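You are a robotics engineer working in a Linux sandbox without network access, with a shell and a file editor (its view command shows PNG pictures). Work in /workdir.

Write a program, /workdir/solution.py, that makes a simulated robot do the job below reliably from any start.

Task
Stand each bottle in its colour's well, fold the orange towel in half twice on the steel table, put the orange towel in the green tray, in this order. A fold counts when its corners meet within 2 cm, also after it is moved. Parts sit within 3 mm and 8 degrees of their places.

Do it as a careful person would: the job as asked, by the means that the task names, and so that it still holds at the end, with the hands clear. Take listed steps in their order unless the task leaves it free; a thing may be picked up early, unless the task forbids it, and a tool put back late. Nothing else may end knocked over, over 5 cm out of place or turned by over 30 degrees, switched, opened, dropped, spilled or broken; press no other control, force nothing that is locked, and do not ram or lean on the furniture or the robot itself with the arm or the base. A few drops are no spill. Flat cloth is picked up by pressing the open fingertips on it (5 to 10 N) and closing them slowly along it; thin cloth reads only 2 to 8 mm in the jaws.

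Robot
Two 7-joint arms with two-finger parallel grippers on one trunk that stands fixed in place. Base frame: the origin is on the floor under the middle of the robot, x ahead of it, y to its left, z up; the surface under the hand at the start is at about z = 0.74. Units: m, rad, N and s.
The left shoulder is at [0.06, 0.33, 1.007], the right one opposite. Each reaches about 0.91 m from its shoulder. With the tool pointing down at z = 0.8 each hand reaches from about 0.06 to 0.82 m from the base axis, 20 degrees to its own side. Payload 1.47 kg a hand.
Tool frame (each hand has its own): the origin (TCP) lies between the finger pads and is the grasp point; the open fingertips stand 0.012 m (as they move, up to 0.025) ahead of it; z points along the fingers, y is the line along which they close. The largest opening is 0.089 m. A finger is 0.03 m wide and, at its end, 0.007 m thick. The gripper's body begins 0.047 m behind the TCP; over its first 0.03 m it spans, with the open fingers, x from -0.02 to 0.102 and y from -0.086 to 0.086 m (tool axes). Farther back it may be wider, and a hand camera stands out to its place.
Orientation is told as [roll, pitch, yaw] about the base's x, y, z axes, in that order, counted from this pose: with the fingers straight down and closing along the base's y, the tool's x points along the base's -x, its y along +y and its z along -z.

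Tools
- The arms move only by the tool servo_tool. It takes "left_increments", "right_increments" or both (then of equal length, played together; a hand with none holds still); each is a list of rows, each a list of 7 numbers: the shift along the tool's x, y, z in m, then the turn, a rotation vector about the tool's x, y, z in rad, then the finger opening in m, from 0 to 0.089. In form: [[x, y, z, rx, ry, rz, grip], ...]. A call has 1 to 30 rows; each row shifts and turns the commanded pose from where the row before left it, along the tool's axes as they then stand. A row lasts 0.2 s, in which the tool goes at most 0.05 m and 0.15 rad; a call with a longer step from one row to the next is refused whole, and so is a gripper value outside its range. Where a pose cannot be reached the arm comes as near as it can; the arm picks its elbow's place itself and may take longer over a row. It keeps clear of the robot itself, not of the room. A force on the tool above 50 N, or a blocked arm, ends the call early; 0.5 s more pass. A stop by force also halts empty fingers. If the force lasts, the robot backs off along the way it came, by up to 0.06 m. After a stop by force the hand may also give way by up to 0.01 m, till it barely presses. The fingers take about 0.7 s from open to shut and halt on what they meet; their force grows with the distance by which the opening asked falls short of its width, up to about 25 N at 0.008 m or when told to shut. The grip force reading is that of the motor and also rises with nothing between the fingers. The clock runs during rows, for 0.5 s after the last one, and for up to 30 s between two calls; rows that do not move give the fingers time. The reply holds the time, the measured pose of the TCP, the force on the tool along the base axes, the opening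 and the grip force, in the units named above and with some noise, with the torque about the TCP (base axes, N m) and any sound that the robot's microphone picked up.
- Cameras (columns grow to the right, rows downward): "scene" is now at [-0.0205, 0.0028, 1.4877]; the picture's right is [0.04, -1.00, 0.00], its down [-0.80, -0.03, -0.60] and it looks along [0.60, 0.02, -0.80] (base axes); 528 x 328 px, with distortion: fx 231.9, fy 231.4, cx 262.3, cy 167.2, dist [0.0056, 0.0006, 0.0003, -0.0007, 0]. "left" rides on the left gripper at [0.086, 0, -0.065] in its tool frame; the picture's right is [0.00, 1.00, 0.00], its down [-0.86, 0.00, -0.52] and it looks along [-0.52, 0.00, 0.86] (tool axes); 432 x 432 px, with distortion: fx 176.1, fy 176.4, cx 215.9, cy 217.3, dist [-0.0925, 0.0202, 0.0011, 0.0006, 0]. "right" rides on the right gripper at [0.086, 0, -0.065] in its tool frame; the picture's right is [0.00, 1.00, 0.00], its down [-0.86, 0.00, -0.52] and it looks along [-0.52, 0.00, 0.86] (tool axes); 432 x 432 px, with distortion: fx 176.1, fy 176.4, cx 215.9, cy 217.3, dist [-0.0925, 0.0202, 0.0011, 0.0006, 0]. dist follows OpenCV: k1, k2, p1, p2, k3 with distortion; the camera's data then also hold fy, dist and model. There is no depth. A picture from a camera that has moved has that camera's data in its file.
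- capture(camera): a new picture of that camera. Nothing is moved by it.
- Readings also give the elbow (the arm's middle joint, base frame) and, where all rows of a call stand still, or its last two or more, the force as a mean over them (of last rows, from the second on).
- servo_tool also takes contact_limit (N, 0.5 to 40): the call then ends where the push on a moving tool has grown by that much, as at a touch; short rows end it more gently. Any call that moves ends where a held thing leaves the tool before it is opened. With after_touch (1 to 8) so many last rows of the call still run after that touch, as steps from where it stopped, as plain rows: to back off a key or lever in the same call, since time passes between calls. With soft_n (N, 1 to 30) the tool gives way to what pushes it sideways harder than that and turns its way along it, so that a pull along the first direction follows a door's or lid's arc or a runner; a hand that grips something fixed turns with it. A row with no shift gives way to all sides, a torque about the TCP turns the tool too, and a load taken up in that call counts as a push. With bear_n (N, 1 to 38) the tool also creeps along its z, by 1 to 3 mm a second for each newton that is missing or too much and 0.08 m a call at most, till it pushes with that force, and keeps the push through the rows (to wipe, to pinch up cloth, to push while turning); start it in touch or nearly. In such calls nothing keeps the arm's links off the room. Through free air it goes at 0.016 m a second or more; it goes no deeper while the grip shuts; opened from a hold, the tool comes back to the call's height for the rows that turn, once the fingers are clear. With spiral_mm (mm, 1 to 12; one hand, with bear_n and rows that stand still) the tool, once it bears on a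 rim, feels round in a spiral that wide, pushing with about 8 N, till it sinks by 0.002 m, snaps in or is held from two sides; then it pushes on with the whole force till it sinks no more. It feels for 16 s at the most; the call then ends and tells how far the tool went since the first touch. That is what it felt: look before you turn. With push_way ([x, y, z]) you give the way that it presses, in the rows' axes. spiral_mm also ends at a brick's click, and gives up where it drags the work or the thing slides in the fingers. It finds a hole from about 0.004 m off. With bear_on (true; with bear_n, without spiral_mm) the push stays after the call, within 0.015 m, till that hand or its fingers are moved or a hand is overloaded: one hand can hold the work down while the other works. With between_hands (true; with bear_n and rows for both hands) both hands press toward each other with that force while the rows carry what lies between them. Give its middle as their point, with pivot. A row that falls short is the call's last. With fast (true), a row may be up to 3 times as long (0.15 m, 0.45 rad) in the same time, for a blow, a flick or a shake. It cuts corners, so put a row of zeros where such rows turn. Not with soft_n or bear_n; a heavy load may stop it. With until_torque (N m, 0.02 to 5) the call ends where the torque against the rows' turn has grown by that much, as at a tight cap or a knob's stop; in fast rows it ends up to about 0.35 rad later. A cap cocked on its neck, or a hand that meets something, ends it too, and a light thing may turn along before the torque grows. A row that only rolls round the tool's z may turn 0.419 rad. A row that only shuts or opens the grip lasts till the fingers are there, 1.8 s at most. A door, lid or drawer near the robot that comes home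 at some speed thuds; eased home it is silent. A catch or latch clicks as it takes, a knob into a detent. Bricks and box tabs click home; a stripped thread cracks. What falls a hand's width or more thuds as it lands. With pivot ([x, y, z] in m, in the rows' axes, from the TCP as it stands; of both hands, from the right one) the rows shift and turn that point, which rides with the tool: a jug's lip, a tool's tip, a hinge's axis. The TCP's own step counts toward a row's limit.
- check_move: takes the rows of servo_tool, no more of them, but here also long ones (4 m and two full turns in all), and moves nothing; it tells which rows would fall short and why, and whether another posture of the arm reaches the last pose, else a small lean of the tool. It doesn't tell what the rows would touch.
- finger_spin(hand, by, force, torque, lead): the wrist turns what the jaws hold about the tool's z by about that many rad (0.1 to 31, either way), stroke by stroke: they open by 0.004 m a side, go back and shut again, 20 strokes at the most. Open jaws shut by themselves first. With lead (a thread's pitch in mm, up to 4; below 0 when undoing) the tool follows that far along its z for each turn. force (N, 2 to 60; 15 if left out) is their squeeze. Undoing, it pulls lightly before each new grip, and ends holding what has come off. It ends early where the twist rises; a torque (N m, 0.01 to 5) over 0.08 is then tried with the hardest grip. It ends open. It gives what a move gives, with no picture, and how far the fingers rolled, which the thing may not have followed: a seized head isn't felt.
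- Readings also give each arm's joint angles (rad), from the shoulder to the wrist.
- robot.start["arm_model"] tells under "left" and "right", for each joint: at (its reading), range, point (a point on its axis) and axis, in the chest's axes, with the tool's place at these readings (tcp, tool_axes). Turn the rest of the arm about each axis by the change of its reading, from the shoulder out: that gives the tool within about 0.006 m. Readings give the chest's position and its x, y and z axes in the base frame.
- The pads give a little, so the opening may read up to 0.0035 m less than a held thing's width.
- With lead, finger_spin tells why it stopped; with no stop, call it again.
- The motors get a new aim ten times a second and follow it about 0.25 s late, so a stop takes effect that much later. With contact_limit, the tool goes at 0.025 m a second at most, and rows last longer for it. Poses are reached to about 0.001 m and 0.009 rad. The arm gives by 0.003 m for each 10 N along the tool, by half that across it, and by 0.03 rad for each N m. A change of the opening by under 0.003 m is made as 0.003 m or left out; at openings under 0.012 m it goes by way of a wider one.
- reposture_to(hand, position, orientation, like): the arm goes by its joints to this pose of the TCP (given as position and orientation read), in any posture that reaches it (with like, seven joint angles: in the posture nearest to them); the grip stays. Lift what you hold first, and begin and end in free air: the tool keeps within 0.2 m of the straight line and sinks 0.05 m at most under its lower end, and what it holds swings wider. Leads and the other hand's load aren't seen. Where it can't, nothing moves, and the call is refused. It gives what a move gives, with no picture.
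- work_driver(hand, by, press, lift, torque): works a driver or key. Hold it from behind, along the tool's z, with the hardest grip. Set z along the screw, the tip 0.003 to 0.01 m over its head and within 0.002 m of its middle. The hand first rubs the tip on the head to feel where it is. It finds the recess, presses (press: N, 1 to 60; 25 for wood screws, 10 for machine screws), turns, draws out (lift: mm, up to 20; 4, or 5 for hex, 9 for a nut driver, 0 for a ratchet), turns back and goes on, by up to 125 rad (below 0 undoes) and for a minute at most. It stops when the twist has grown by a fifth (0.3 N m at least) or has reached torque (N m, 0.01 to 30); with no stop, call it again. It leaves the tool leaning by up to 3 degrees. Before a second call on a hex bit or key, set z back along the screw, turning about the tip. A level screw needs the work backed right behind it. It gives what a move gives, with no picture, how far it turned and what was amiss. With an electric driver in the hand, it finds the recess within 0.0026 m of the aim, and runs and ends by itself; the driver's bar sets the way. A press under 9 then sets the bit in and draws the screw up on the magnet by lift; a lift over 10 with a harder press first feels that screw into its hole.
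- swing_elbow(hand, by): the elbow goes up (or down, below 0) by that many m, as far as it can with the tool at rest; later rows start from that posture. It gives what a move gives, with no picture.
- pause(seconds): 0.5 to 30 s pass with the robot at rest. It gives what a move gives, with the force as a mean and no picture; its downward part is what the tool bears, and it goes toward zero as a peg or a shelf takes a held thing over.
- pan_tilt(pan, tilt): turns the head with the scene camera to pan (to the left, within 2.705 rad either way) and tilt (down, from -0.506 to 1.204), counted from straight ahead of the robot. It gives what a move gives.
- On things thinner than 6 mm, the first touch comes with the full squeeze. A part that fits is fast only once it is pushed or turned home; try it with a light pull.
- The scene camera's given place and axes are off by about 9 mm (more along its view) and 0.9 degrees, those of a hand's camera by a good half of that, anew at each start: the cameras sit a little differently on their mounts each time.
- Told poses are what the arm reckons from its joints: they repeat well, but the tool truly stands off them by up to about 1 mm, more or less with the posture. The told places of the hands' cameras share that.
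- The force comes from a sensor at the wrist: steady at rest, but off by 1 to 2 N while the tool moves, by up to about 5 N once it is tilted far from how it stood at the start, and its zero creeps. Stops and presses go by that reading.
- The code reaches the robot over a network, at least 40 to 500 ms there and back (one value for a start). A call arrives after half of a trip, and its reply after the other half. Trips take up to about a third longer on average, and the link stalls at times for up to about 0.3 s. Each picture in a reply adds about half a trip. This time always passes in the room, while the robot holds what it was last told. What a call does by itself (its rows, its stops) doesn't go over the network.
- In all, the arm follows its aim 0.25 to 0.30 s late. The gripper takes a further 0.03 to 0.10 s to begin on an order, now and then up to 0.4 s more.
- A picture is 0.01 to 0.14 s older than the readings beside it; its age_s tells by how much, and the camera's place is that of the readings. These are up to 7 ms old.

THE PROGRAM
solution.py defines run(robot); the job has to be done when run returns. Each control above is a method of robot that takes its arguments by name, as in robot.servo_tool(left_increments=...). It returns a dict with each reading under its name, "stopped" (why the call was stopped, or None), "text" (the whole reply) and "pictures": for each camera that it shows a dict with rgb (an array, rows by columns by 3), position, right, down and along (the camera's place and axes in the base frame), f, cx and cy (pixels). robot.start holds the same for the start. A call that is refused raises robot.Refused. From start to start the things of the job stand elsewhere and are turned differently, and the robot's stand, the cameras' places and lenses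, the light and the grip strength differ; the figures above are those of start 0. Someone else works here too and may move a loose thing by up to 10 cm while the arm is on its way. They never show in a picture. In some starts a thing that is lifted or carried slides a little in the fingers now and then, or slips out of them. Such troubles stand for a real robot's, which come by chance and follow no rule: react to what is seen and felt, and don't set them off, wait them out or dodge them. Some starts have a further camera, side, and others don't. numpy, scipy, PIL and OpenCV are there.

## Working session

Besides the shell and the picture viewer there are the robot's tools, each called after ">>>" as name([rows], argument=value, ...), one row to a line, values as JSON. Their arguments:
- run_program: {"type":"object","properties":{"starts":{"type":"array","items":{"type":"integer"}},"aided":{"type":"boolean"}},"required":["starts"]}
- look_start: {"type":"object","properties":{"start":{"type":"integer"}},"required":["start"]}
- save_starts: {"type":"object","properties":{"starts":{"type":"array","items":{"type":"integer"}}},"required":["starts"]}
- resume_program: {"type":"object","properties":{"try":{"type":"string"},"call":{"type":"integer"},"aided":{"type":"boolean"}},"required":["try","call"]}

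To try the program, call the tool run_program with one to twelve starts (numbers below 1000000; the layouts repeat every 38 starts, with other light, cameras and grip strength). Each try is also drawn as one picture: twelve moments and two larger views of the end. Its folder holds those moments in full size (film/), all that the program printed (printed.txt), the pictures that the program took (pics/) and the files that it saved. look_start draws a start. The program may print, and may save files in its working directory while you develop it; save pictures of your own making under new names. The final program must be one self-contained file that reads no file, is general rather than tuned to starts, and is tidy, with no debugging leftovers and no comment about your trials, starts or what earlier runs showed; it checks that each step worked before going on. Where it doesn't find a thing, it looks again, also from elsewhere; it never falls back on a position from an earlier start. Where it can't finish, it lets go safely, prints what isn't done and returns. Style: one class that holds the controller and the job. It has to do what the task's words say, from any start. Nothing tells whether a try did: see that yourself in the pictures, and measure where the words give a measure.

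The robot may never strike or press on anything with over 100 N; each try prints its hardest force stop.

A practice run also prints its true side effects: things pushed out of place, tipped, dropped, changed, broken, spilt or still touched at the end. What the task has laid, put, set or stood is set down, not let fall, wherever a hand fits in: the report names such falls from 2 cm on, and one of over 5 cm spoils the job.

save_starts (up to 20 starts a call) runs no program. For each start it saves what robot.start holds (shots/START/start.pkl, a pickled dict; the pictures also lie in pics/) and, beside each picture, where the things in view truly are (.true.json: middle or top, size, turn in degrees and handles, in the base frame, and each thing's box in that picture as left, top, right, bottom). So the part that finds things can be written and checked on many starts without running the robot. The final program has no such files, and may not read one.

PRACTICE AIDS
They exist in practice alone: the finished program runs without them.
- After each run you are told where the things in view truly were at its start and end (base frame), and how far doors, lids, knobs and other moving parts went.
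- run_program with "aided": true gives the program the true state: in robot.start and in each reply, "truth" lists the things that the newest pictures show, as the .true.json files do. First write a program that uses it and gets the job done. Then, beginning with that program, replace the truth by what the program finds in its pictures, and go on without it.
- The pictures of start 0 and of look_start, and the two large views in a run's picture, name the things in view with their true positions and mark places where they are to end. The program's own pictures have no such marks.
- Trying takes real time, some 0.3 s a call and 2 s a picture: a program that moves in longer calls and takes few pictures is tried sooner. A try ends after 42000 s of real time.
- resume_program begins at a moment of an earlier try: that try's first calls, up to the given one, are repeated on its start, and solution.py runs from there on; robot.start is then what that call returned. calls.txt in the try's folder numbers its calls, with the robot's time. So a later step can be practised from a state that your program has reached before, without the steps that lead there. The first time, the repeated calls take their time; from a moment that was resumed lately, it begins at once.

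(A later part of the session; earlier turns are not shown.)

```bash
cd /workdir; for d in runs/021_*; do echo $d; grep -E '## (RES|towel|flip|peek|packet|in tray|Stopped|EXC|wall)' $d/log.txt | cut -c1-170; done
```

```text
runs/021_start838
## towel [0.4907 0.0184 0.74  ] [0.279  0.4135] 0.9973808159148506
## towel [ 0.408  -0.0161  0.74  ] [0.1382 0.4204] 0.9956628211083348
## peek 0.0
## flip end [0.4181 0.1731 0.74  ] [0.4153 0.1648 0.74  ]
## towel [0.4128 0.0674 0.74  ] [0.1425 0.208 ] 0.984764001224606
## packet edge [0.4184 0.1666 0.74  ]
## peek 0.0
## RES laid kind 0 pic 49 dmax 100 along [58.0, 54.0, 55.0] side [82.0, 84.0, 70.0] z [5.0, 2.0, 0.0]
## RES patted kind 0 pic 50 dmax 102 along [60.0, 55.0, 56.0] side [83.0, 85.0, 72.0] z [3.0, 2.0, 0.0]
## in tray [0.2059 0.1415] 0.9757363074999499 [-0.0994 -0.0884] [0.1237 0.0816]
## wall 2817
runs/021_start840
## towel [0.5536 0.022  0.74  ] [0.2798 0.4178] 0.9943673367526629
## towel [ 0.4562 -0.0188  0.74  ] [0.1393 0.4231] 0.9902438263759328
## peek 0.0
## flip end [0.4658 0.1716 0.74  ] [0.463  0.1674 0.74  ]
## towel [0.4592 0.0718 0.74  ] [0.1428 0.2084] 0.9815847389783332
## packet edge [0.4672 0.1707 0.74  ]
## peek 0.4362392
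## packet edge [0.4667 0.1574 0.74  ]
## peek 0.0
## RES laid kind 0 pic 47 dmax 177 along [165.0, 161.0, 155.0] side [64.0, 66.0, 54.0] z [-2.0, -3.0, -3.0]
## RES patted kind 0 pic 48 dmax 177 along [162.0, 158.0, 153.0] side [71.0, 70.0, 56.0] z [-1.0, -3.0, -3.0]
## in tray [0.2163 0.1371] 0.9764764960270529 [-0.0966 -0.075 ] [0.1231 0.0829]
## wall 2797
runs/021_start841
## towel [ 0.4876 -0.1475  0.74  ] [0.2785 0.4127] 0.9946283901829734
## towel [ 0.4102 -0.1215  0.74  ] [0.1383 0.4179] 0.9943594871063062
## peek 0.0
## flip end [0.4194 0.0664 0.74  ] [0.4171 0.0597 0.74  ]
## towel [ 0.4138 -0.0387  0.74  ] [0.1413 0.2092] 0.9785065102361463
## packet edge [0.4169 0.0612 0.74  ]
## peek 0.0
## RES laid kind 0 pic 44 dmax 18 along [0.0, 3.0, 4.0] side [12.0, 12.0, 4.0] z [14.0, 9.0, 0.0]
## RES patted kind 0 pic 45 dmax 10 along [0.0, 3.0, 4.0] side [9.0, 10.0, 4.0] z [5.0, 3.0, 1.0]
## in tray [0.2058 0.1428] 0.979417812943006 [-0.0975 -0.0748] [0.116  0.0746]
## wall 2702
runs/021_start842
## towel [ 0.5781 -0.0321  0.74  ] [0.2795 0.4187] 0.9944038800716055
## towel [0.5097 0.0107 0.74  ] [0.1392 0.4214] 0.9914159087647522
## peek 0.0
## flip end [0.5202 0.2003 0.74  ] [0.5164 0.1946 0.74  ]
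## towel [0.5138 0.0973 0.74  ] [0.1427 0.2083] 0.9804643792158737
## packet edge [0.5147 0.1378 0.74  ]
## peek 0.0
## RES laid kind 0 pic 47 dmax 101 along [81.0, 79.0, 82.0] side [61.0, 61.0, 50.0] z [4.0, -2.0, -2.0]
## RES patted kind 0 pic 48 dmax 102 along [79.0, 76.0, 80.0] side [65.0, 66.0, 56.0] z [1.0, -1.0, -2.0]
## in tray [0.2079 0.1412] 0.976111076506967 [-0.0976 -0.0826] [0.1323 0.083 ]
## wall 2947
runs/021_start843
## towel [ 0.5035 -0.0248  0.74  ] [0.279  0.4157] 0.9939316949530008
## towel [ 0.4073 -0.026   0.74  ] [0.1378 0.4188] 0.9902164924283008
## peek 0.0
## flip end [0.4164 0.1624 0.74  ] [0.4116 0.1606 0.74  ]
## towel [0.4097 0.062  0.74  ] [0.142  0.2068] 0.9806767254461708
## packet edge [0.416  0.1626 0.74  ]
## peek 0.0
## RES laid kind 0 pic 42 dmax 30 along [17.0, 13.0, 16.0] side [25.0, 28.0, 12.0] z [1.0, 0.0, 0.0]
## RES patted kind 0 pic 43 dmax 30 along [16.0, 12.0, 15.0] side [26.0, 28.0, 13.0] z [1.0, 0.0, 0.0]
## in tray [0.2098 0.1404] 0.9762886037811994 [-0.0972 -0.0821] [0.1285 0.0797]
## wall 2474
runs/021_start845
## towel [ 0.5381 -0.0395  0.74  ] [0.2785 0.4185] 0.9957704577526246
## towel [ 0.457  -0.0783  0.74  ] [0.1386 0.423 ] 0.9915398632859508
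## peek 0.0
## flip end [0.4668 0.1122 0.74  ] [0.4655 0.1074 0.74  ]
## towel [0.461  0.0092 0.74  ] [0.1423 0.2094] 0.9810302071718483
## packet edge [0.4675 0.1093 0.74  ]
## peek 0.0
## RES laid kind 0 pic 47 dmax 39 along [38.0, 32.0, 35.0] side [11.0, 17.0, 4.0] z [2.0, 1.0, 0.0]
## RES patted kind 0 pic 48 dmax 39 along [38.0, 32.0, 35.0] side [10.0, 17.0, 5.0] z [2.0, 1.0, 0.0]
## in tray [0.2093 0.1405] 0.975085519665252 [-0.0916 -0.0771] [0.129  0.0796]
## wall 2966
runs/021_start846
## towel [0.4737 0.0475 0.74  ] [0.2802 0.4194] 0.9940507215484483
## towel [0.4057 0.0437 0.74  ] [0.1387 0.4225] 0.9954104816939479
## peek 0.0
## flip end [0.4154 0.2339 0.74  ] [0.4132 0.2351 0.74  ]
## towel [0.4098 0.1347 0.74  ] [0.1435 0.2086] 0.9732903778112239
## packet edge [0.4163 0.2333 0.74  ]
## peek 0.0
## RES laid kind 0 pic 42 dmax 14 along [10.0, 10.0, 7.0] side [6.0, 10.0, -1.0] z [8.0, 0.0, 0.0]
## RES patted kind 0 pic 43 dmax 18 along [8.0, 9.0, 7.0] side [12.0, 15.0, 3.0] z [5.0, 3.0, 1.0]
## in tray [0.2092 0.1445] 0.9757818123077083 [-0.1022 -0.0709] [0.1152 0.0868]
## wall 2496
runs/021_start847
## towel [0.5094 0.0051 0.74  ] [0.2801 0.4183] 0.9968479218555911
## towel [0.4104 0.0174 0.74  ] [0.1388 0.4213] 0.9912900552477065
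## peek 0.0
## flip end [0.4193 0.207  0.74  ] [0.4175 0.2063 0.74  ]
## towel [0.4146 0.1093 0.74  ] [0.1438 0.2078] 0.9796324656960383
## packet edge [0.422  0.2084 0.74  ]
## peek 0.0
## RES laid kind 0 pic 42 dmax 122 along [28.0, -23.0, -8.0] side [-90.0, -120.0, -6.0] z [11.0, 6.0, 2.0]
## RES patted kind 0 pic 43 dmax 120 along [28.0, -21.0, -7.0] side [-87.0, -119.0, -6.0] z [9.0, 7.0, 2.0]
## in tray [0.2187 0.1823] 0.895917585657204 [-0.1298 -0.0613] [0.1141 0.1512]
## in tray [0.2157 0.1924] 0.898916749381025 [-0.1233 -0.1018] [0.1216 0.1225]
## in tray [0.2225 0.1874] 0.8980372177616964 [-0.1267 -0.1055] [0.1171 0.1218]
## Stopped, since the towel could not be laid in the tray folded. Not done: putting the towel in the tray.
## wall 2733
runs/021_start851
## towel [ 0.5169 -0.0541  0.74  ] [0.2823 0.4159] 0.9934912086207547
## towel [ 0.4062 -0.1151  0.74  ] [0.1387 0.4204] 0.9918628808020851
## peek 0.0
## flip end [0.4147 0.0742 0.74  ] [0.4114 0.0684 0.74  ]
## towel [ 0.409  -0.0306  0.74  ] [0.1434 0.2095] 0.9779540254552275
## packet edge [0.4131 0.0705 0.74  ]
## peek 0.0
## RES laid kind 0 pic 106 dmax 15 along [6.0, 6.0, 6.0] side [6.0, 6.0, -5.0] z [11.0, 3.0, 0.0]
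## RES patted kind 0 pic 107 dmax 14 along [6.0, 5.0, 7.0] side [12.0, 14.0, 2.0] z [4.0, 2.0, 1.0]
## in tray [0.2065 0.143 ] 0.9804954906215421 [-0.0946 -0.0671] [0.1226 0.0825]
## wall 4598
runs/021_start852
## towel [ 0.6001 -0.0566  0.74  ] [0.2801 0.4181] 0.9948483921634904
## towel [0.5073 0.0048 0.74  ] [0.1394 0.4207] 0.9905566891619245
## peek 0.0
## flip end [0.5176 0.1941 0.74  ] [0.5153 0.1969 0.74  ]
## towel [0.5131 0.0994 0.74  ] [0.1427 0.2073] 0.983125153892801
## packet edge [0.5171 0.1392 0.74  ]
## peek 0.0
## RES laid kind 0 pic 47 dmax 187 along [182.0, 180.0, 169.0] side [44.0, 44.0, 36.0] z [-6.0, -7.0, -7.0]
## RES patted kind 0 pic 48 dmax 187 along [181.0, 178.0, 168.0] side [50.0, 50.0, 35.0] z [-6.0, -7.0, -7.0]
## in tray [0.2192 0.1369] 0.9783605120880521 [-0.0907 -0.0829] [0.1317 0.0739]
## wall 3077
runs/021_start855
## towel [ 0.4766 -0.1039  0.74  ] [0.2798 0.4185] 0.9933157758415107
## towel [ 0.4081 -0.1176  0.74  ] [0.1393 0.4211] 0.9933766131799545
## peek 0.0
## flip end [0.418  0.0719 0.74  ] [0.4167 0.0647 0.74  ]
## towel [ 0.4138 -0.0329  0.74  ] [0.1404 0.2111] 0.9764404206091538
## packet edge [0.418  0.0689 0.74  ]
## peek 0.0
## RES laid kind 0 pic 42 dmax 16 along [3.0, 6.0, 4.0] side [8.0, 9.0, 3.0] z [14.0, 5.0, 0.0]
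## RES patted kind 0 pic 43 dmax 11 along [3.0, 5.0, 4.0] side [8.0, 10.0, 4.0] z [5.0, 3.0, 1.0]
## in tray [0.2068 0.1436] 0.9810422123569618 [-0.0954 -0.0766] [0.1222 0.0719]
## wall 2443
runs/021_start856
## towel [ 0.4901 -0.0305  0.74  ] [0.2788 0.4164] 0.9946214084885302
## towel [ 0.4062 -0.0879  0.74  ] [0.1381 0.4202] 0.9920792200282519
## peek 0.0
## flip end [0.415  0.1011 0.74  ] [0.4107 0.0994 0.74  ]
## towel [0.4077 0.0007 0.74  ] [0.1421 0.2088] 0.9812358326302425
## packet edge [0.4115 0.1009 0.74  ]
## peek 0.0
## RES laid kind 0 pic 42 dmax 121 along [86.0, 81.0, 82.0] side [85.0, 88.0, 79.0] z [6.0, 2.0, 0.0]
## RES patted kind 0 pic 43 dmax 123 along [92.0, 86.0, 86.0] side [83.0, 87.0, 77.0] z [5.0, 2.0, 0.0]
## in tray [0.2081 0.1424] 0.973376637876531 [-0.105  -0.0901] [0.1246 0.082 ]
## wall 2632
```

```bash
cd /workdir; grep -n -i 'force\|block' runs/021_start851/log.txt | cut -c1-330 | head -40; cat runs/021_start851/printed.txt | head
```

```text
123:98 200 stand_bottle<move_bottle r {'contact_limit': 2.5} p[0.4356, -0.3182, 0.7867] F[0.6, -0.4, 0.2] M[0.05, 0.06, -0.01] w0.0296 g23 q[0.4, 0.2, 0.1, 2.7, -1.7, 1.0, 2.9] stopped in row 13 (right hand): the force on the tool changed by as much as was asked; the 
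146:114 235 seat_bottle<move_bottle r {'contact_limit': 3} p[0.6883, -0.2157, 0.8021] F[-0.2, -0.1, -0.4] M[0.0, -0.07, 0.0] w0.0300 g24 q[0.2, 0.6, -0.1, 1.9, -0.3, 0.2, 0.4] stopped in row 16 (right hand): the force on the tool changed by as much as was asked; the 
172:132 275 seat_bottle<move_bottle l {'contact_limit': 3} p[0.6887, 0.0039, 0.8063] F[0.3, 0.5, 0.9] M[-0.05, 0.19, -0.02] w0.0384 g22 q[0.6, 0.8, -0.1, 1.5, -0.4, 0.5, 0.9] stopped in row 16 (left hand): the force on the tool changed by as much as was asked; the  
198:150 316 seat_bottle<move_bottle r {'contact_limit': 3} p[0.6887, -0.1061, 0.8084] F[-0.5, -0.4, 0.4] M[0.07, -0.01, 0.02] w0.0336 g22 q[0.6, 0.7, -0.3, 1.8, -0.0, 0.3, 0.5] stopped in row 16 (right hand): the force on the tool changed by as much as was asked; the 
224:168 355 seat_bottle<move_bottle l {'contact_limit': 3} p[0.689, 0.0594, 0.833] F[-0.1, 1.3, 1.5] M[-0.02, -0.01, -0.02] w0.0269 g24 q[0.4, 0.9, 0.0, 1.1, -0.0, 1.2, -1.2] stopped in row 11 (left hand): the force on the tool changed by as much as was asked; the  
235:176 380 travel<take_bottle r  p[0.3626, 0.396, 0.9478] F[0.4, 1.3, -11.2] M[-0.01, 0.33, -0.74] w0.0468 g0 q[0.8, 0.9, 0.7, 1.1, -0.6, 0.8, 0.1] stopped in row 19 (left hand): the force on the tool passed its limit at 64 N (the reading 
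255:196 418 travel<take_bottle r  p[0.373, 0.3937, 0.9602] F[-1.4, -2.6, -0.1] M[0.29, -0.16, -0.07] w0.0888 g0 q[0.8, 0.9, 0.7, 1.1, -0.6, 0.8, 0.1] stopped in row 19 (left hand): the force on the tool passed its limit at 70 N (the reading 
259:201 424 travel<park r  p[0.3551, 0.371, 0.9359] F[-0.4, -0.2, 0.4] M[0.07, -0.09, -0.04] w0.0888 g0 q[0.9, 1.0, 0.7, 0.9, -0.6, 1.1, 0.1] stopped in row 3 (left hand): the force on the tool passed its limit at 84 N (the readings 
261:203 426 travel<park r rep p[0.369, 0.3432, 0.9587] F[1.5, -0.3, -0.8] M[0.13, 0.08, -0.16] w0.0888 g0 q[0.9, 0.9, 0.6, 0.9, -0.5, 1.2, 0.1] stopped (right hand): the force on the tool passed its limit at 65 N (the readings are fro 
268:213 434 travel<look_from l  p[0.4098, 0.4317, 1.0023] F[-4.5, -0.1, 7.6] M[-0.51, 0.05, -0.21] w0.0888 g0 q[-0.2, -0.6, -0.2, 2.6, 0.2, 0.9, -1.0] stopped in row 5 (right hand): the force on the tool passed its limit at 59 N (the reading 
269:214 436 look_from<survey_bottles l  p[0.4075, 0.4292, 0.9849] F[-4.7, -4.4, -2.2] M[0.01, -0.07, -0.08] w0.0888 g0 q[-0.2, -0.6, -0.2, 2.6, 0.2, 0.9, -1.1] stopped in row 3 (right hand): the force on the tool passed its limit at 70 N (the reading 
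271:216 438 travel<look_from l rep p[0.4231, 0.4148, 0.9738] F[-14.5, -11.3, -0.4] M[-0.17, -0.33, -0.41] w0.0892 g0 q[-0.2, -0.5, -0.1, 2.5, 0.2, 0.9, -0.8] stopped (left hand): the force on the tool passed its limit at 62 N (the readings are from 
272:217 439 look_from<survey_bottles l  p[0.443, 0.3908, 0.9676] F[-13.4, -14.9, -1.0] M[0.16, -0.17, -0.55] w0.0892 g0 q[-0.2, -0.4, -0.1, 2.4, 0.2, 0.9, -0.8] stopped in row 3 (left hand): the force on the tool passed its limit at 88 N (the readings 
281:227 451 travel<park r  p[0.3533, 0.3503, 0.9317] F[0.7, 0.4, -2.6] M[0.09, 0.04, 0.02] w0.0888 g0 q[0.9, 0.9, 0.5, 1.1, -0.4, 1.0, 0.1] stopped in row 3 (left hand): the force on the tool passed its limit at 76 N (the readings 
283:229 454 travel<park r rep p[0.3702, 0.3133, 0.9396] F[0.4, 1.8, -8.7] M[-0.13, 0.0, -0.03] w0.0888 g0 q[0.8, 0.8, 0.5, 1.1, -0.4, 1.1, 0.1] stopped (left hand): the force on the tool passed its limit at 103 N (the readings are fro 
336:279 533 seat_bottle<move_bottle l {'contact_limit': 3} p[0.6882, 0.1144, 0.8193] F[0.0, 1.2, 1.3] M[-0.14, -0.04, -0.02] w0.0313 g22 q[0.3, 0.8, -0.0, 1.2, 0.0, 1.1, -1.2] stopped in row 16 (left hand): the force on the tool changed by as much as was asked; the  
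345:286 551 travel<take_bottle r  p[0.3703, 0.4006, 0.956] F[-3.9, 1.4, -6.8] M[0.16, -0.43, -0.23] w0.0888 g0 q[0.8, 0.9, 0.7, 1.1, -0.6, 0.8, 0.1] stopped in row 19 (left hand): the force on the tool passed its limit at 64 N (the reading 
402:338 640 seat_bottle<move_bottle l {'contact_limit': 3} p[0.6883, -0.0506, 0.8476] F[0.7, 1.2, 1.0] M[-0.12, 0.1, -0.06] w0.0216 g24 q[0.5, 1.0, 0.0, 1.0, 0.2, 1.0, -0.9] stopped in row 11 (left hand): the force on the tool changed by as much as was asked; the  
414:346 675 travel<take_bottle r  p[0.3586, 0.3701, 0.9517] F[-2.0, 2.2, -5.3] M[0.04, -0.23, -0.12] w0.0888 g0 q[0.7, 0.8, 0.7, 1.2, -0.6, 0.8, 0.2] stopped in row 19 (left hand): the force on the tool passed its limit at 63 N (the reading 
462:392 752 travel<park r  p[0.3514, 0.4012, 0.8953] F[-0.1, -0.4, -3.9] M[0.16, -0.03, -0.01] w0.0367 g0 q[1.0, 1.1, 0.4, 0.7, -0.4, 1.0, -0.0] stopped in row 4 (right hand): the arm was blocked (hand on the other arm); the commanded  
515:440 836 stand_bottle<move_bottle l {'contact_limit': 2.5} p[0.3366, -0.2716, 0.8026] F[2.0, 1.3, 3.1] M[0.16, 0.46, -0.39] w0.0248 g24 q[-1.4, -1.0, 2.4, 2.1, -0.1, -0.8, 0.7] stopped in row 14 (left hand): the force on the tool changed by as much as was asked; the  
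539:457 873 seat_bottle<move_bottle r {'contact_limit': 3} p[0.6887, -0.1615, 0.814] F[1.0, -0.4, -0.3] M[-0.06, -0.01, -0.01] w0.0248 g25 q[0.3, 0.8, 0.0, 1.4, 0.0, 1.0, -1.3] stopped in row 17 (right hand): the force on the tool changed by as much as was asked; the 
643:532 1021 lay_packet<put_towel_in_tray r {'contact_limit': 3} p[0.5233, -0.4742, 0.7728] F[0.9, 0.3, 0.8] M[-0.04, 0.1, -0.02] w0.0000 g19 q[-0.2, 0.4, -0.1, 2.2, 0.0, 0.6, -2.1] stopped in row 12 (right hand): the force on the tool changed by as much as was asked; the 
646:535 1028 lay_packet<put_towel_in_tray r {'contact_limit': 3} p[0.5152, -0.4395, 0.7733] F[0.6, 0.1, 0.8] M[-0.02, 0.11, -0.02] w0.0000 g19 q[-0.2, 0.3, -0.0, 2.3, 0.0, 0.6, -2.1] stopped in row 12 (right hand): the force on the tool changed by as much as was asked; the 
```

```bash
cd /workdir; for s in 838 843 856 841; do echo == $s; sed -n '/packet edge/,$p' runs/021_start$s/log.txt | grep -v '^   T [a-z]* \[0' | cut -c1-190 | head -36; done
```

```text
== 838
## packet edge [0.4184 0.1666 0.74  ]
245 495 edge_pinch<lift_packet r  p[0.4185, 0.1473, 0.7663] F[0.4, 0.0, 0.0] M[0.01, 0.06, 0.0] w0.0607 g0 q[0.9, 0.7, 0.0, 1.6, -0.1, 0.9, 1.0]  
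246 497 edge_pinch<lift_packet r {'bear_n': 8.0} p[0.4185, 0.1494, 0.7623] F[-1.4, -0.3, 6.8] M[0.18, 0.06, 0.03] w0.0617 g2 q[0.9, 0.7, 0.0, 1.6, -0.1, 0.9, 1.0]  
247 498 edge_pinch<lift_packet r {'bear_n': 8.0} p[0.4185, 0.1487, 0.7623] F[-1.1, -1.0, 7.7] M[-0.05, 0.15, 0.01] w0.0611 g2 q[0.9, 0.7, 0.0, 1.6, -0.1, 0.9, 1.0]  
248 507 edge_pinch<lift_packet r {'bear_n': 8.0} p[0.4194, 0.1291, 0.7668] F[0.5, 1.1, 8.2] M[-0.03, 0.11, 0.0] w0.0076 g10 q[1.0, 0.7, -0.0, 1.6, -0.1, 1.0, 1.0]  
249 508 lifts_whole<lift_packet r  p[0.4172, 0.0726, 0.8392] F[0.5, 0.0, -0.1] M[0.01, 0.07, 0.0] w0.0056 g5 q[0.8, 0.4, 0.0, 1.9, -0.0, 0.8, 0.9]  
250 pic47 right lifts_whole<lift_packet
   T towel [[0.481,0.067,0.847],[0.478,0.094,0.841],[0.455,0.102,0.818],[0.412,0.104,0.755]] dmax 120
## peek 0.0
251 511 lift_packet<put_towel_in_tray r  p[0.418, 0.0005, 0.9864] F[0.1, 0.1, -0.2] M[-0.01, 0.02, 0.01] w0.0056 g5 q[0.7, 0.0, -0.0, 1.9, 0.0, 1.2, 0.7]  
252 516 lay_packet<lay_packet r  p[0.47, -0.4051, 1.0] F[0.4, 0.0, -0.4] M[0.02, 0.06, 0.0] w0.0056 g4 q[0.6, -0.3, -0.7, 2.1, -0.2, 1.2, -2.0]  
253 518 lay_packet<lay_packet r  p[0.5634, -0.3672, 0.999] F[0.2, -0.1, -0.1] M[0.01, 0.06, 0.02] w0.0056 g4 q[0.7, -0.2, -0.8, 2.3, 0.1, 0.6, -2.2]  
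254 pic48 right lay_packet<lay_packet
   T towel [[0.529,-0.311,1.004],[0.516,-0.337,0.982],[0.534,-0.35,0.965],[0.567,-0.389,0.911]] dmax 127
## tray [ 0.5766 -0.3725  0.74  ] (array([ 0.5765, -0.3723,  0.74  ]), array([0.2801, 0.2217]), np.False_)
255 520 lay_packet<lay_packet r  p[0.6694, -0.324, 0.968] F[0.2, 0.0, -0.1] M[0.0, 0.05, 0.01] w0.0056 g5 q[0.7, 0.3, -0.8, 1.9, 0.6, 0.7, -2.4]  
256 524 lay_packet<lay_packet r  p[0.5324, -0.3793, 0.811] F[0.6, 0.1, 0.0] M[0.0, 0.09, 0.01] w0.0056 g4 q[0.1, 0.2, -0.2, 2.4, 1.1, 0.2, -3.1]  
257 525 release_end<release_end r  p[0.5141, -0.387, 0.7874] F[0.5, 0.4, -0.1] M[-0.03, 0.04, -0.02] w0.0056 g4 q[-0.8, 0.2, 0.7, 2.5, 1.0, 0.1, -3.1]  
258 527 release_end<release_end r  p[0.5138, -0.3874, 0.7866] F[0.3, 0.0, 0.3] M[0.01, 0.06, 0.01] w0.0297 g0 q[-0.8, 0.3, 0.7, 2.5, 1.0, 0.1, -3.1]  
259 529 release_end<release_end r  p[0.4958, -0.3952, 0.9004] F[0.3, 0.0, -0.1] M[0.02, 0.05, 0.0] w0.0297 g0 q[-0.8, -0.0, 0.7, 2.3, 0.0, 0.9, -2.1]  
260 530 peek<lay_packet r  p[0.5515, -0.4694, 0.8696] F[-0.1, 0.0, -0.2] M[0.02, 0.0, 0.0] w0.0297 g0 q[-0.9, 0.5, 0.6, 1.8, -0.0, 1.2, -2.3]  
261 pic49 right peek<lay_packet
   T towel [[0.471,-0.332,0.75],[0.474,-0.329,0.747],[0.478,-0.342,0.745],[0.556,-0.386,0.745]] dmax 100
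## RES laid kind 0 pic 49 dmax 100 along [58.0, 54.0, 55.0] side [82.0, 84.0, 70.0] z [5.0, 2.0, 0.0]
262 532 lay_packet<put_towel_in_tray r  p[0.4939, -0.3944, 0.8133] F[0.6, -0.3, 0.1] M[0.08, 0.08, 0.0] w0.0000 g22 q[-0.7, 0.2, 0.6, 2.3, -0.2, 0.6, -2.0]  
263 536 lay_packet<put_towel_in_tray r {'contact_limit': 3} p[0.495, -0.3954, 0.7728] F[0.4, -0.3, 1.5] M[0.03, 0.03, 0.01] w0.0000 g23 q[-0.7, 0.3, 0.6, 2.4, -0.3, 0.6, -1.9] stopped in row
264 537 lay_packet<put_towel_in_tray r  p[0.4936, -0.3962, 0.813] F[0.3, -0.1, 0.1] M[0.03, 0.05, 0.0] w0.0000 g22 q[-0.8, 0.2, 0.6, 2.3, -0.2, 0.6, -2.0]  
265 538 lay_packet<put_towel_in_tray r  p[0.4807, -0.3631, 0.8128] F[0.4, -0.2, 0.3] M[0.05, 0.06, 0.0] w0.0000 g23 q[-0.8, 0.1, 0.7, 2.4, -0.2, 0.6, -1.9]  
266 542 lay_packet<put_towel_in_tray r {'contact_limit': 3} p[0.4819, -0.363, 0.7722] F[0.2, -0.1, 1.6] M[0.01, 0.04, 0.01] w0.0000 g22 q[-0.7, 0.3, 0.6, 2.4, -0.3, 0.5, -1.8] stopped in row
267 543 lay_packet<put_towel_in_tray r  p[0.4796, -0.3628, 0.8125] F[0.0, -0.3, 0.2] M[0.06, 0.03, 0.0] w0.0000 g22 q[-0.8, 0.1, 0.7, 2.4, -0.1, 0.6, -1.9]  
268 544 rise<lay_packet r  p[0.4804, -0.3628, 0.8953] F[0.5, -0.1, 0.2] M[0.03, 0.07, 0.01] w0.0000 g23 q[-0.8, -0.1, 0.7, 2.3, 0.1, 0.9, -2.1]  
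269 546 peek<lay_packet r  p[0.5514, -0.4701, 0.8699] F[0.1, 0.0, 0.2] M[0.01, 0.01, 0.0] w0.0000 g22 q[-0.8, 0.4, 0.5, 1.8, 0.0, 1.2, -2.3]  
270 pic50 right peek<lay_packet
   T towel [[0.47,-0.332,0.748],[0.474,-0.328,0.747],[0.478,-0.341,0.745],[0.557,-0.386,0.745]] dmax 102
## RES patted kind 0 pic 50 dmax 102 along [60.0, 55.0, 56.0] side [83.0, 85.0, 72.0] z [3.0, 2.0, 0.0]
271 547 travel<look_from r  p[0.5489, -0.4695, 0.9555] F[0.1, -0.1, 0.0] M[0.04, 0.0, 0.0] w0.0000 g22 q[-0.8, 0.3, 0.6, 1.7, 0.1, 1.4, -2.3]  
== 843
## packet edge [0.416  0.1626 0.74  ]
212 416 edge_pinch<lift_packet r  p[0.4163, 0.1427, 0.7661] F[0.0, -0.2, -0.2] M[0.04, -0.01, 0.0] w0.0605 g0 q[1.0, 0.7, -0.0, 1.6, -0.0, 0.9, 1.0]  
213 418 edge_pinch<lift_packet r {'bear_n': 8.0} p[0.4165, 0.1444, 0.7624] F[-1.1, 0.2, 6.4] M[0.19, 0.05, 0.0] w0.0615 g2 q[1.0, 0.7, -0.0, 1.6, -0.0, 0.9, 1.0]  
214 419 edge_pinch<lift_packet r {'bear_n': 8.0} p[0.4167, 0.1439, 0.7621] F[-1.7, -0.5, 7.6] M[-0.05, 0.09, -0.01] w0.0611 g2 q[1.0, 0.7, -0.0, 1.6, -0.0, 0.8, 1.0]  
215 428 edge_pinch<lift_packet r {'bear_n': 8.0} p[0.4171, 0.1245, 0.7667] F[0.1, -0.5, 7.8] M[0.01, 0.07, -0.02] w0.0063 g10 q[1.0, 0.7, -0.1, 1.6, -0.1, 1.0, 1.0]  
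216 429 lifts_whole<lift_packet r  p[0.4147, 0.0683, 0.8388] F[0.4, 0.1, 0.2] M[-0.04, 0.06, -0.02] w0.0044 g28 q[0.9, 0.4, -0.0, 1.9, 0.0, 0.8, 0.8]  
217 pic40 right lifts_whole<lift_packet
   T towel [[0.47,0.048,0.849],[0.479,0.071,0.847],[0.453,0.096,0.817],[0.408,0.102,0.754]] dmax 125
## peek 0.0
218 432 lift_packet<put_towel_in_tray r  p[0.4145, -0.0017, 0.9869] F[0.5, 0.0, -0.3] M[-0.04, 0.06, -0.02] w0.0044 g28 q[0.8, 0.0, -0.1, 1.9, -0.0, 1.2, 0.8]  
219 436 lay_packet<lay_packet r  p[0.4394, -0.3786, 0.9978] F[0.4, 0.3, -0.3] M[-0.04, 0.04, -0.06] w0.0044 g28 q[0.6, -0.4, -0.7, 2.3, -0.3, 1.2, -1.3]  
220 438 lay_packet<lay_packet r  p[0.5369, -0.3926, 0.9982] F[-0.1, -0.2, -0.3] M[0.04, 0.02, 0.01] w0.0044 g28 q[0.6, -0.3, -0.7, 2.4, -0.4, 0.6, -1.3]  
221 pic41 right lay_packet<lay_packet
   T towel [[0.553,-0.333,1.015],[0.51,-0.341,0.986],[0.518,-0.363,0.966],[0.521,-0.4,0.912]] dmax 126
## tray [ 0.5469 -0.4031  0.74  ] (array([ 0.5468, -0.4012,  0.74  ]), array([0.2775, 0.2194]), np.False_)
222 441 lay_packet<lay_packet r  p[0.6523, -0.4077, 0.9701] F[-0.3, -0.3, -0.4] M[0.05, -0.01, 0.02] w0.0044 g28 q[0.7, 0.2, -0.8, 2.0, 0.3, 0.5, -1.8]  
223 444 lay_packet<lay_packet r  p[0.5044, -0.3869, 0.8101] F[-0.4, 0.2, -0.3] M[-0.01, -0.04, 0.01] w0.0044 g28 q[0.3, 0.1, -0.3, 2.6, 0.9, -0.1, -2.3]  
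224 446 release_end<release_end r  p[0.4855, -0.3843, 0.7876] F[0.4, 0.0, 0.1] M[0.01, 0.08, 0.0] w0.0044 g28 q[0.4, 0.2, -0.3, 2.5, 1.7, -0.0, -3.1]  
225 447 release_end<release_end r  p[0.4858, -0.3848, 0.7874] F[0.0, -0.5, -0.2] M[0.07, -0.03, 0.04] w0.0296 g0 q[0.4, 0.2, -0.3, 2.5, 1.7, -0.0, -3.1]  
226 450 release_end<release_end r  p[0.4661, -0.3823, 0.9001] F[0.4, 0.2, 0.1] M[-0.03, 0.05, -0.01] w0.0296 g0 q[1.6, 0.6, -1.8, 2.3, 0.6, 1.1, -2.1]  
227 452 peek<lay_packet r  p[0.477, -0.4746, 0.8693] F[1.4, 1.3, -0.1] M[-0.17, 0.21, 0.05] w0.0296 g0 q[0.7, 0.4, -1.3, 2.2, 0.7, 1.1, -2.4]  
228 pic42 right peek<lay_packet
   T towel [[0.467,-0.317,0.746],[0.472,-0.315,0.745],[0.467,-0.33,0.745],[0.481,-0.344,0.745]] dmax 30
## RES laid kind 0 pic 42 dmax 30 along [17.0, 13.0, 16.0] side [25.0, 28.0, 12.0] z [1.0, 0.0, 0.0]
229 454 lay_packet<put_towel_in_tray r  p[0.463, -0.3826, 0.8131] F[0.7, 0.1, -0.3] M[-0.01, 0.09, -0.01] w0.0000 g23 q[1.3, 0.4, -1.4, 2.4, 0.7, 0.7, -2.1]  
230 457 lay_packet<put_towel_in_tray r {'contact_limit': 3} p[0.4646, -0.3821, 0.7734] F[1.1, 0.4, 2.1] M[-0.06, 0.09, -0.01] w0.0000 g23 q[1.1, 0.5, -1.2, 2.4, 0.8, 0.7, -2.1] stopped in ro
231 458 lay_packet<put_towel_in_tray r  p[0.4636, -0.3828, 0.8125] F[0.9, 0.0, 0.8] M[0.01, 0.13, -0.01] w0.0000 g23 q[1.3, 0.4, -1.4, 2.4, 0.6, 0.7, -2.0]  
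232 459 lay_packet<put_towel_in_tray r  p[0.4685, -0.3475, 0.8129] F[0.3, 0.1, -0.1] M[-0.01, 0.03, 0.0] w0.0000 g22 q[1.4, 0.4, -1.4, 2.4, 0.6, 0.7, -2.0]  
233 462 lay_packet<put_towel_in_tray r {'contact_limit': 3} p[0.4693, -0.3477, 0.7731] F[0.7, 0.5, 2.0] M[-0.06, 0.07, -0.01] w0.0000 g23 q[1.2, 0.5, -1.2, 2.4, 0.8, 0.7, -2.0] stopped in ro
234 463 lay_packet<put_towel_in_tray r  p[0.4672, -0.3478, 0.8121] F[0.3, 0.1, 0.3] M[-0.01, 0.03, -0.02] w0.0000 g23 q[1.4, 0.4, -1.4, 2.4, 0.6, 0.7, -1.9]  
235 464 rise<lay_packet r  p[0.4674, -0.3477, 0.8956] F[0.5, 0.3, 0.4] M[-0.04, 0.06, -0.02] w0.0000 g23 q[1.7, 0.5, -1.8, 2.4, 0.5, 1.0, -1.9]  
236 466 peek<lay_packet r  p[0.4772, -0.4744, 0.8692] F[1.4, 1.2, 0.0] M[-0.16, 0.18, 0.04] w0.0000 g23 q[0.7, 0.3, -1.2, 2.2, 0.6, 1.1, -2.3]  
237 pic43 right peek<lay_packet
   T towel [[0.468,-0.315,0.746],[0.473,-0.314,0.745],[0.468,-0.328,0.745],[0.481,-0.343,0.745]] dmax 30
## RES patted kind 0 pic 43 dmax 30 along [16.0, 12.0, 15.0] side [26.0, 28.0, 13.0] z [1.0, 0.0, 0.0]
238 467 travel<look_from r  p[0.4768, -0.474, 0.9554] F[1.2, 1.4, -0.1] M[-0.18, 0.15, 0.03] w0.0000 g22 q[0.9, -0.0, -1.3, 2.1, 0.3, 1.2, -2.0]  
== 856
## packet edge [0.4115 0.1009 0.74  ]
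216 444 edge_pinch<lift_packet r  p[0.4123, 0.0814, 0.7662] F[-0.2, 0.1, -0.6] M[-0.02, -0.02, 0.0] w0.0609 g0 q[0.9, 0.6, -0.0, 1.9, -0.1, 0.8, 0.9]  
217 445 edge_pinch<lift_packet r {'bear_n': 8.0} p[0.4128, 0.0838, 0.762] F[-2.2, 0.7, 7.6] M[0.05, 0.02, 0.02] w0.0621 g3 q[0.9, 0.6, -0.0, 1.9, -0.1, 0.8, 0.9]  
218 447 edge_pinch<lift_packet r {'bear_n': 8.0} p[0.4129, 0.0834, 0.7621] F[-2.1, 0.1, 7.6] M[-0.02, 0.05, 0.0] w0.0615 g2 q[0.9, 0.6, -0.0, 1.9, -0.0, 0.7, 0.9]  
219 448 edge_pinch<lift_packet r {'bear_n': 8.0} p[0.4126, 0.0831, 0.7621] F[-1.7, 0.1, 7.3] M[-0.05, 0.08, -0.03] w0.0615 g2 q[0.9, 0.6, -0.0, 1.9, -0.0, 0.7, 0.9]  
220 456 edge_pinch<lift_packet r {'bear_n': 8.0} p[0.4141, 0.0631, 0.7668] F[0.1, 0.8, 7.9] M[-0.19, -0.05, 0.03] w0.0068 g9 q[0.9, 0.6, -0.1, 1.8, -0.1, 0.9, 1.0]  
221 458 lifts_whole<lift_packet r  p[0.4105, 0.0064, 0.8376] F[-0.7, -0.1, -0.4] M[-0.04, -0.1, -0.02] w0.0048 g28 q[0.8, 0.2, -0.0, 2.1, 0.0, 0.8, 0.7]  
222 pic40 right lifts_whole<lift_packet
   T towel [[0.465,-0.016,0.846],[0.475,0.02,0.842],[0.453,0.035,0.813],[0.456,0.038,0.814]] dmax 63
## peek 0.0
223 460 lift_packet<put_towel_in_tray r  p[0.4148, -0.0644, 0.9872] F[-0.1, 0.0, -0.9] M[-0.05, -0.01, -0.02] w0.0048 g28 q[0.7, -0.1, -0.1, 2.1, -0.0, 1.1, 0.6]  
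224 465 lay_packet<lay_packet r  p[0.5027, -0.4645, 0.9982] F[-0.4, 0.6, -0.7] M[-0.09, -0.05, -0.05] w0.0044 g28 q[0.6, -0.1, -0.8, 2.0, -0.1, 1.2, -2.2]  
225 466 lay_packet<lay_packet r  p[0.5931, -0.4254, 0.9988] F[-0.2, 0.1, -1.0] M[-0.01, 0.0, -0.02] w0.0044 g28 q[0.6, -0.0, -0.8, 2.1, 0.4, 0.7, -2.5]  
226 pic41 right lay_packet<lay_packet
   T towel [[0.57,-0.367,1.012],[0.547,-0.398,0.977],[0.563,-0.404,0.962],[0.581,-0.439,0.914]] dmax 122
## tray [ 0.6072 -0.4306  0.74  ] (array([ 0.6085, -0.4306,  0.74  ]), array([0.2785, 0.2209]), np.False_)
227 469 lay_packet<lay_packet r  p[0.6997, -0.3806, 0.9678] F[-0.5, -0.1, -1.0] M[0.01, -0.04, -0.02] w0.0044 g28 q[0.5, 0.4, -0.8, 1.7, 0.8, 0.8, -2.6]  
228 472 lay_packet<lay_packet r  p[0.5626, -0.4388, 0.8119] F[-0.3, 0.0, -0.9] M[0.0, -0.04, -0.02] w0.0044 g28 q[-0.2, 0.3, -0.1, 2.3, 1.0, 0.3, -3.1]  
229 473 release_end<release_end r  p[0.5449, -0.4453, 0.7866] F[0.1, 0.9, -0.9] M[-0.12, -0.01, -0.05] w0.0044 g28 q[-0.7, 0.3, 0.4, 2.4, 0.8, 0.2, -3.1]  
230 475 release_end<release_end r  p[0.5447, -0.4458, 0.7865] F[-0.3, 0.3, -1.3] M[-0.02, -0.1, -0.03] w0.0296 g0 q[-0.7, 0.3, 0.4, 2.4, 0.8, 0.2, -3.1]  
231 477 release_end<release_end r  p[0.5261, -0.4542, 0.8994] F[-0.2, 0.3, -0.8] M[-0.04, -0.04, 0.0] w0.0296 g0 q[-0.5, 0.1, 0.3, 2.1, -0.0, 0.9, -2.2]  
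232 478 peek<lay_packet r  p[0.5846, -0.5273, 0.8702] F[-0.2, 0.1, -0.5] M[0.0, -0.02, -0.01] w0.0296 g0 q[-0.6, 0.6, 0.2, 1.5, 0.1, 1.3, -2.4]  
233 pic42 right peek<lay_packet
   T towel [[0.496,-0.394,0.751],[0.5,-0.389,0.747],[0.503,-0.398,0.745],[0.609,-0.438,0.745]] dmax 121
## RES laid kind 0 pic 42 dmax 121 along [86.0, 81.0, 82.0] side [85.0, 88.0, 79.0] z [6.0, 2.0, 0.0]
234 481 lay_packet<put_towel_in_tray r  p[0.5253, -0.4555, 0.8131] F[-0.2, 0.1, -0.6] M[-0.02, -0.03, 0.0] w0.0000 g23 q[-0.5, 0.3, 0.2, 2.2, -0.1, 0.7, -2.2]  
235 484 lay_packet<put_towel_in_tray r {'contact_limit': 3} p[0.5256, -0.4553, 0.773] F[-0.7, -0.1, 1.1] M[-0.01, -0.11, 0.0] w0.0000 g23 q[-0.4, 0.4, 0.2, 2.2, -0.1, 0.6, -2.1] stopped in r
236 485 lay_packet<put_towel_in_tray r  p[0.5243, -0.4539, 0.8128] F[-0.7, 0.5, -0.5] M[-0.08, -0.09, -0.01] w0.0000 g22 q[-0.5, 0.3, 0.2, 2.2, -0.1, 0.7, -2.2]  
237 486 lay_packet<put_towel_in_tray r  p[0.5112, -0.4234, 0.8127] F[-0.4, -0.1, -0.2] M[0.01, -0.05, 0.0] w0.0000 g23 q[-0.4, 0.2, 0.2, 2.3, -0.1, 0.7, -2.1]  
238 489 lay_packet<put_towel_in_tray r {'contact_limit': 3} p[0.5117, -0.4234, 0.7723] F[-0.1, 0.2, 1.4] M[-0.04, -0.07, 0.0] w0.0000 g23 q[-0.4, 0.3, 0.2, 2.3, -0.1, 0.5, -2.1] stopped in r
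239 490 lay_packet<put_towel_in_tray r  p[0.5114, -0.4224, 0.8128] F[-0.1, 0.0, -0.6] M[0.0, -0.01, 0.0] w0.0000 g22 q[-0.4, 0.2, 0.2, 2.3, -0.1, 0.7, -2.1]  
240 492 rise<lay_packet r  p[0.5105, -0.4228, 0.8943] F[-0.6, 0.0, -0.5] M[0.0, -0.07, -0.01] w0.0000 g23 q[-0.4, 0.1, 0.2, 2.2, -0.0, 0.9, -2.2]  
241 494 peek<lay_packet r  p[0.5833, -0.5269, 0.87] F[-0.7, 0.2, -0.8] M[0.01, -0.06, -0.03] w0.0000 g23 q[-0.6, 0.6, 0.2, 1.5, 0.1, 1.3, -2.4]  
242 pic43 right peek<lay_packet
   T towel [[0.496,-0.394,0.75],[0.5,-0.388,0.747],[0.503,-0.397,0.745],[0.613,-0.434,0.745]] dmax 123
## RES patted kind 0 pic 43 dmax 123 along [92.0, 86.0, 86.0] side [83.0, 87.0, 77.0] z [5.0, 2.0, 0.0]
== 841
## packet edge [0.4169 0.0612 0.74  ]
226 481 edge_pinch<lift_packet r  p[0.4168, 0.0411, 0.7661] F[0.0, -0.1, 0.0] M[-0.01, 0.0, 0.02] w0.0604 g0 q[0.8, 0.5, 0.0, 2.0, -0.1, 0.7, 0.9]  
227 483 edge_pinch<lift_packet r {'bear_n': 8.0} p[0.4168, 0.0435, 0.7617] F[-3.3, 0.0, 8.1] M[0.12, 0.0, 0.09] w0.0615 g2 q[0.8, 0.5, 0.0, 2.0, -0.1, 0.7, 0.9]  
228 484 edge_pinch<lift_packet r {'bear_n': 8.0} p[0.4178, 0.042, 0.7616] F[-1.2, -0.4, 8.0] M[0.02, 0.04, 0.02] w0.0612 g1 q[0.8, 0.5, 0.0, 2.0, -0.1, 0.7, 0.9]  
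229 486 edge_pinch<lift_packet r {'bear_n': 8.0} p[0.4178, 0.0415, 0.7616] F[-1.3, -0.7, 8.2] M[-0.05, 0.05, 0.02] w0.0612 g1 q[0.8, 0.5, 0.0, 2.0, -0.1, 0.7, 0.9]  
230 490 edge_pinch<lift_packet r {'bear_n': 8.0} p[0.4184, 0.0226, 0.7666] F[0.4, 1.5, 7.7] M[-0.13, 0.05, 0.02] w0.0080 g23 q[0.8, 0.5, -0.0, 2.0, -0.1, 0.8, 0.9]  
231 491 lifts_whole<lift_packet r  p[0.4166, -0.0336, 0.8383] F[0.1, -0.1, 0.0] M[-0.04, 0.02, 0.02] w0.0068 g21 q[0.7, 0.2, -0.0, 2.2, 0.0, 0.7, 0.7]  
232 pic42 right lifts_whole<lift_packet
   T towel [[0.473,-0.045,0.85],[0.48,-0.034,0.85],[0.471,-0.018,0.821],[0.467,-0.018,0.816]] dmax 43
## peek 0.0
233 495 lift_packet<put_towel_in_tray r  p[0.4198, -0.1027, 0.987] F[0.4, -0.1, -0.2] M[-0.04, 0.05, 0.03] w0.0068 g21 q[0.6, -0.2, -0.1, 2.2, -0.0, 1.1, 0.6]  
234 498 lay_packet<lay_packet r  p[0.4128, -0.5689, 0.9986] F[-0.3, 0.0, -0.4] M[-0.04, -0.05, -0.04] w0.0068 g20 q[0.7, -0.4, -1.1, 2.1, -0.4, 1.3, -2.2]  
235 500 lay_packet<lay_packet r  p[0.5078, -0.5345, 0.9977] F[-0.2, -0.5, -0.2] M[0.02, 0.05, 0.04] w0.0065 g20 q[0.9, -0.6, -1.3, 2.2, -0.3, 0.8, -2.2]  
236 pic43 right lay_packet<lay_packet
   T towel [[0.497,-0.479,1.014],[0.479,-0.48,1.005],[0.481,-0.491,0.98],[0.485,-0.495,0.973]] dmax 45
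## tray [ 0.5212 -0.5407  0.74  ] (array([ 0.5225, -0.5412,  0.74  ]), array([0.2786, 0.2211]), np.False_)
237 503 lay_packet<lay_packet r  p[0.6166, -0.496, 0.9684] F[0.2, 0.0, -0.2] M[-0.04, 0.09, 0.01] w0.0065 g19 q[1.6, -0.5, -1.8, 2.0, -0.3, 0.7, -2.1]  
238 507 lay_packet<lay_packet r  p[0.4769, -0.5474, 0.8126] F[0.0, 0.2, -0.2] M[-0.05, 0.04, 0.0] w0.0065 g19 q[1.3, -0.6, -1.9, 2.5, -0.4, 0.3, -2.3]  
239 508 release_end<release_end r  p[0.4581, -0.5516, 0.7863] F[-0.2, -0.1, 0.2] M[-0.02, 0.02, 0.01] w0.0065 g20 q[1.3, -0.6, -2.0, 2.5, -0.5, 0.2, -2.3]  
240 510 release_end<release_end r  p[0.4581, -0.5516, 0.7863] F[-0.1, 0.0, 0.0] M[-0.02, -0.02, 0.02] w0.0296 g0 q[1.3, -0.6, -2.0, 2.5, -0.5, 0.2, -2.3]  
241 512 release_end<release_end r  p[0.4399, -0.5598, 0.9004] F[-0.5, -0.4, 0.5] M[0.04, -0.06, 0.02] w0.0296 g0 q[1.1, -0.3, -1.5, 2.2, -0.4, 0.9, -2.2]  
242 513 peek<lay_packet r  p[0.4923, -0.6356, 0.8687] F[-0.4, -0.2, 0.1] M[0.0, -0.05, 0.0] w0.0296 g0 q[1.7, -0.8, -2.1, 1.6, -0.5, 1.4, -2.2]  
243 pic44 right peek<lay_packet
   T towel [[0.409,-0.51,0.759],[0.406,-0.511,0.754],[0.408,-0.519,0.745],[0.413,-0.521,0.745]] dmax 18
## RES laid kind 0 pic 44 dmax 18 along [0.0, 3.0, 4.0] side [12.0, 12.0, 4.0] z [14.0, 9.0, 0.0]
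244 515 lay_packet<put_towel_in_tray r  p[0.4375, -0.5607, 0.8133] F[-0.4, -0.1, 0.2] M[0.0, -0.05, 0.02] w0.0000 g22 q[1.4, -0.4, -2.0, 2.3, -0.6, 0.8, -2.0]  
245 518 lay_packet<put_towel_in_tray r {'contact_limit': 3} p[0.4397, -0.5601, 0.7739] F[0.5, -0.1, 1.6] M[-0.03, 0.01, 0.02] w0.0000 g23 q[1.6, -0.5, -2.1, 2.3, -0.7, 0.7, -1.9] stopped in 
246 519 lay_packet<put_towel_in_tray r  p[0.4366, -0.56, 0.8117] F[-0.3, 0.1, -0.1] M[-0.03, -0.06, 0.01] w0.0000 g22 q[1.4, -0.5, -1.9, 2.3, -0.6, 0.8, -2.0]  
247 520 lay_packet<put_towel_in_tray r  p[0.4264, -0.5277, 0.8126] F[0.1, -0.3, 0.1] M[0.02, 0.02, 0.02] w0.0000 g22 q[1.3, -0.4, -1.8, 2.4, -0.5, 0.7, -2.0]  
248 524 lay_packet<put_towel_in_tray r {'contact_limit': 3} p[0.4276, -0.5275, 0.7735] F[0.2, -0.5, 2.2] M[-0.01, -0.02, 0.01] w0.0000 g22 q[1.5, -0.5, -2.1, 2.4, -0.7, 0.6, -1.9] stopped in
249 525 lay_packet<put_towel_in_tray r  p[0.4254, -0.5275, 0.8128] F[-0.1, -0.5, -0.3] M[0.05, -0.01, 0.02] w0.0000 g22 q[1.3, -0.4, -1.8, 2.4, -0.6, 0.7, -2.0]  
250 526 rise<lay_packet r  p[0.4253, -0.5275, 0.895] F[-0.1, -0.2, -0.4] M[0.02, -0.01, 0.02] w0.0000 g23 q[0.9, -0.4, -1.3, 2.3, -0.5, 0.9, -2.1]  
251 528 peek<lay_packet r  p[0.4912, -0.6361, 0.869] F[0.2, 0.0, -0.1] M[-0.01, 0.02, 0.02] w0.0000 g22 q[1.7, -0.8, -2.1, 1.6, -0.5, 1.4, -2.2]  
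252 pic45 right peek<lay_packet
   T towel [[0.411,-0.509,0.75],[0.408,-0.509,0.748],[0.409,-0.515,0.746],[0.414,-0.517,0.745]] dmax 10
## RES patted kind 0 pic 45 dmax 10 along [0.0, 3.0, 4.0] side [9.0, 10.0, 4.0] z [5.0, 3.0, 1.0]
```

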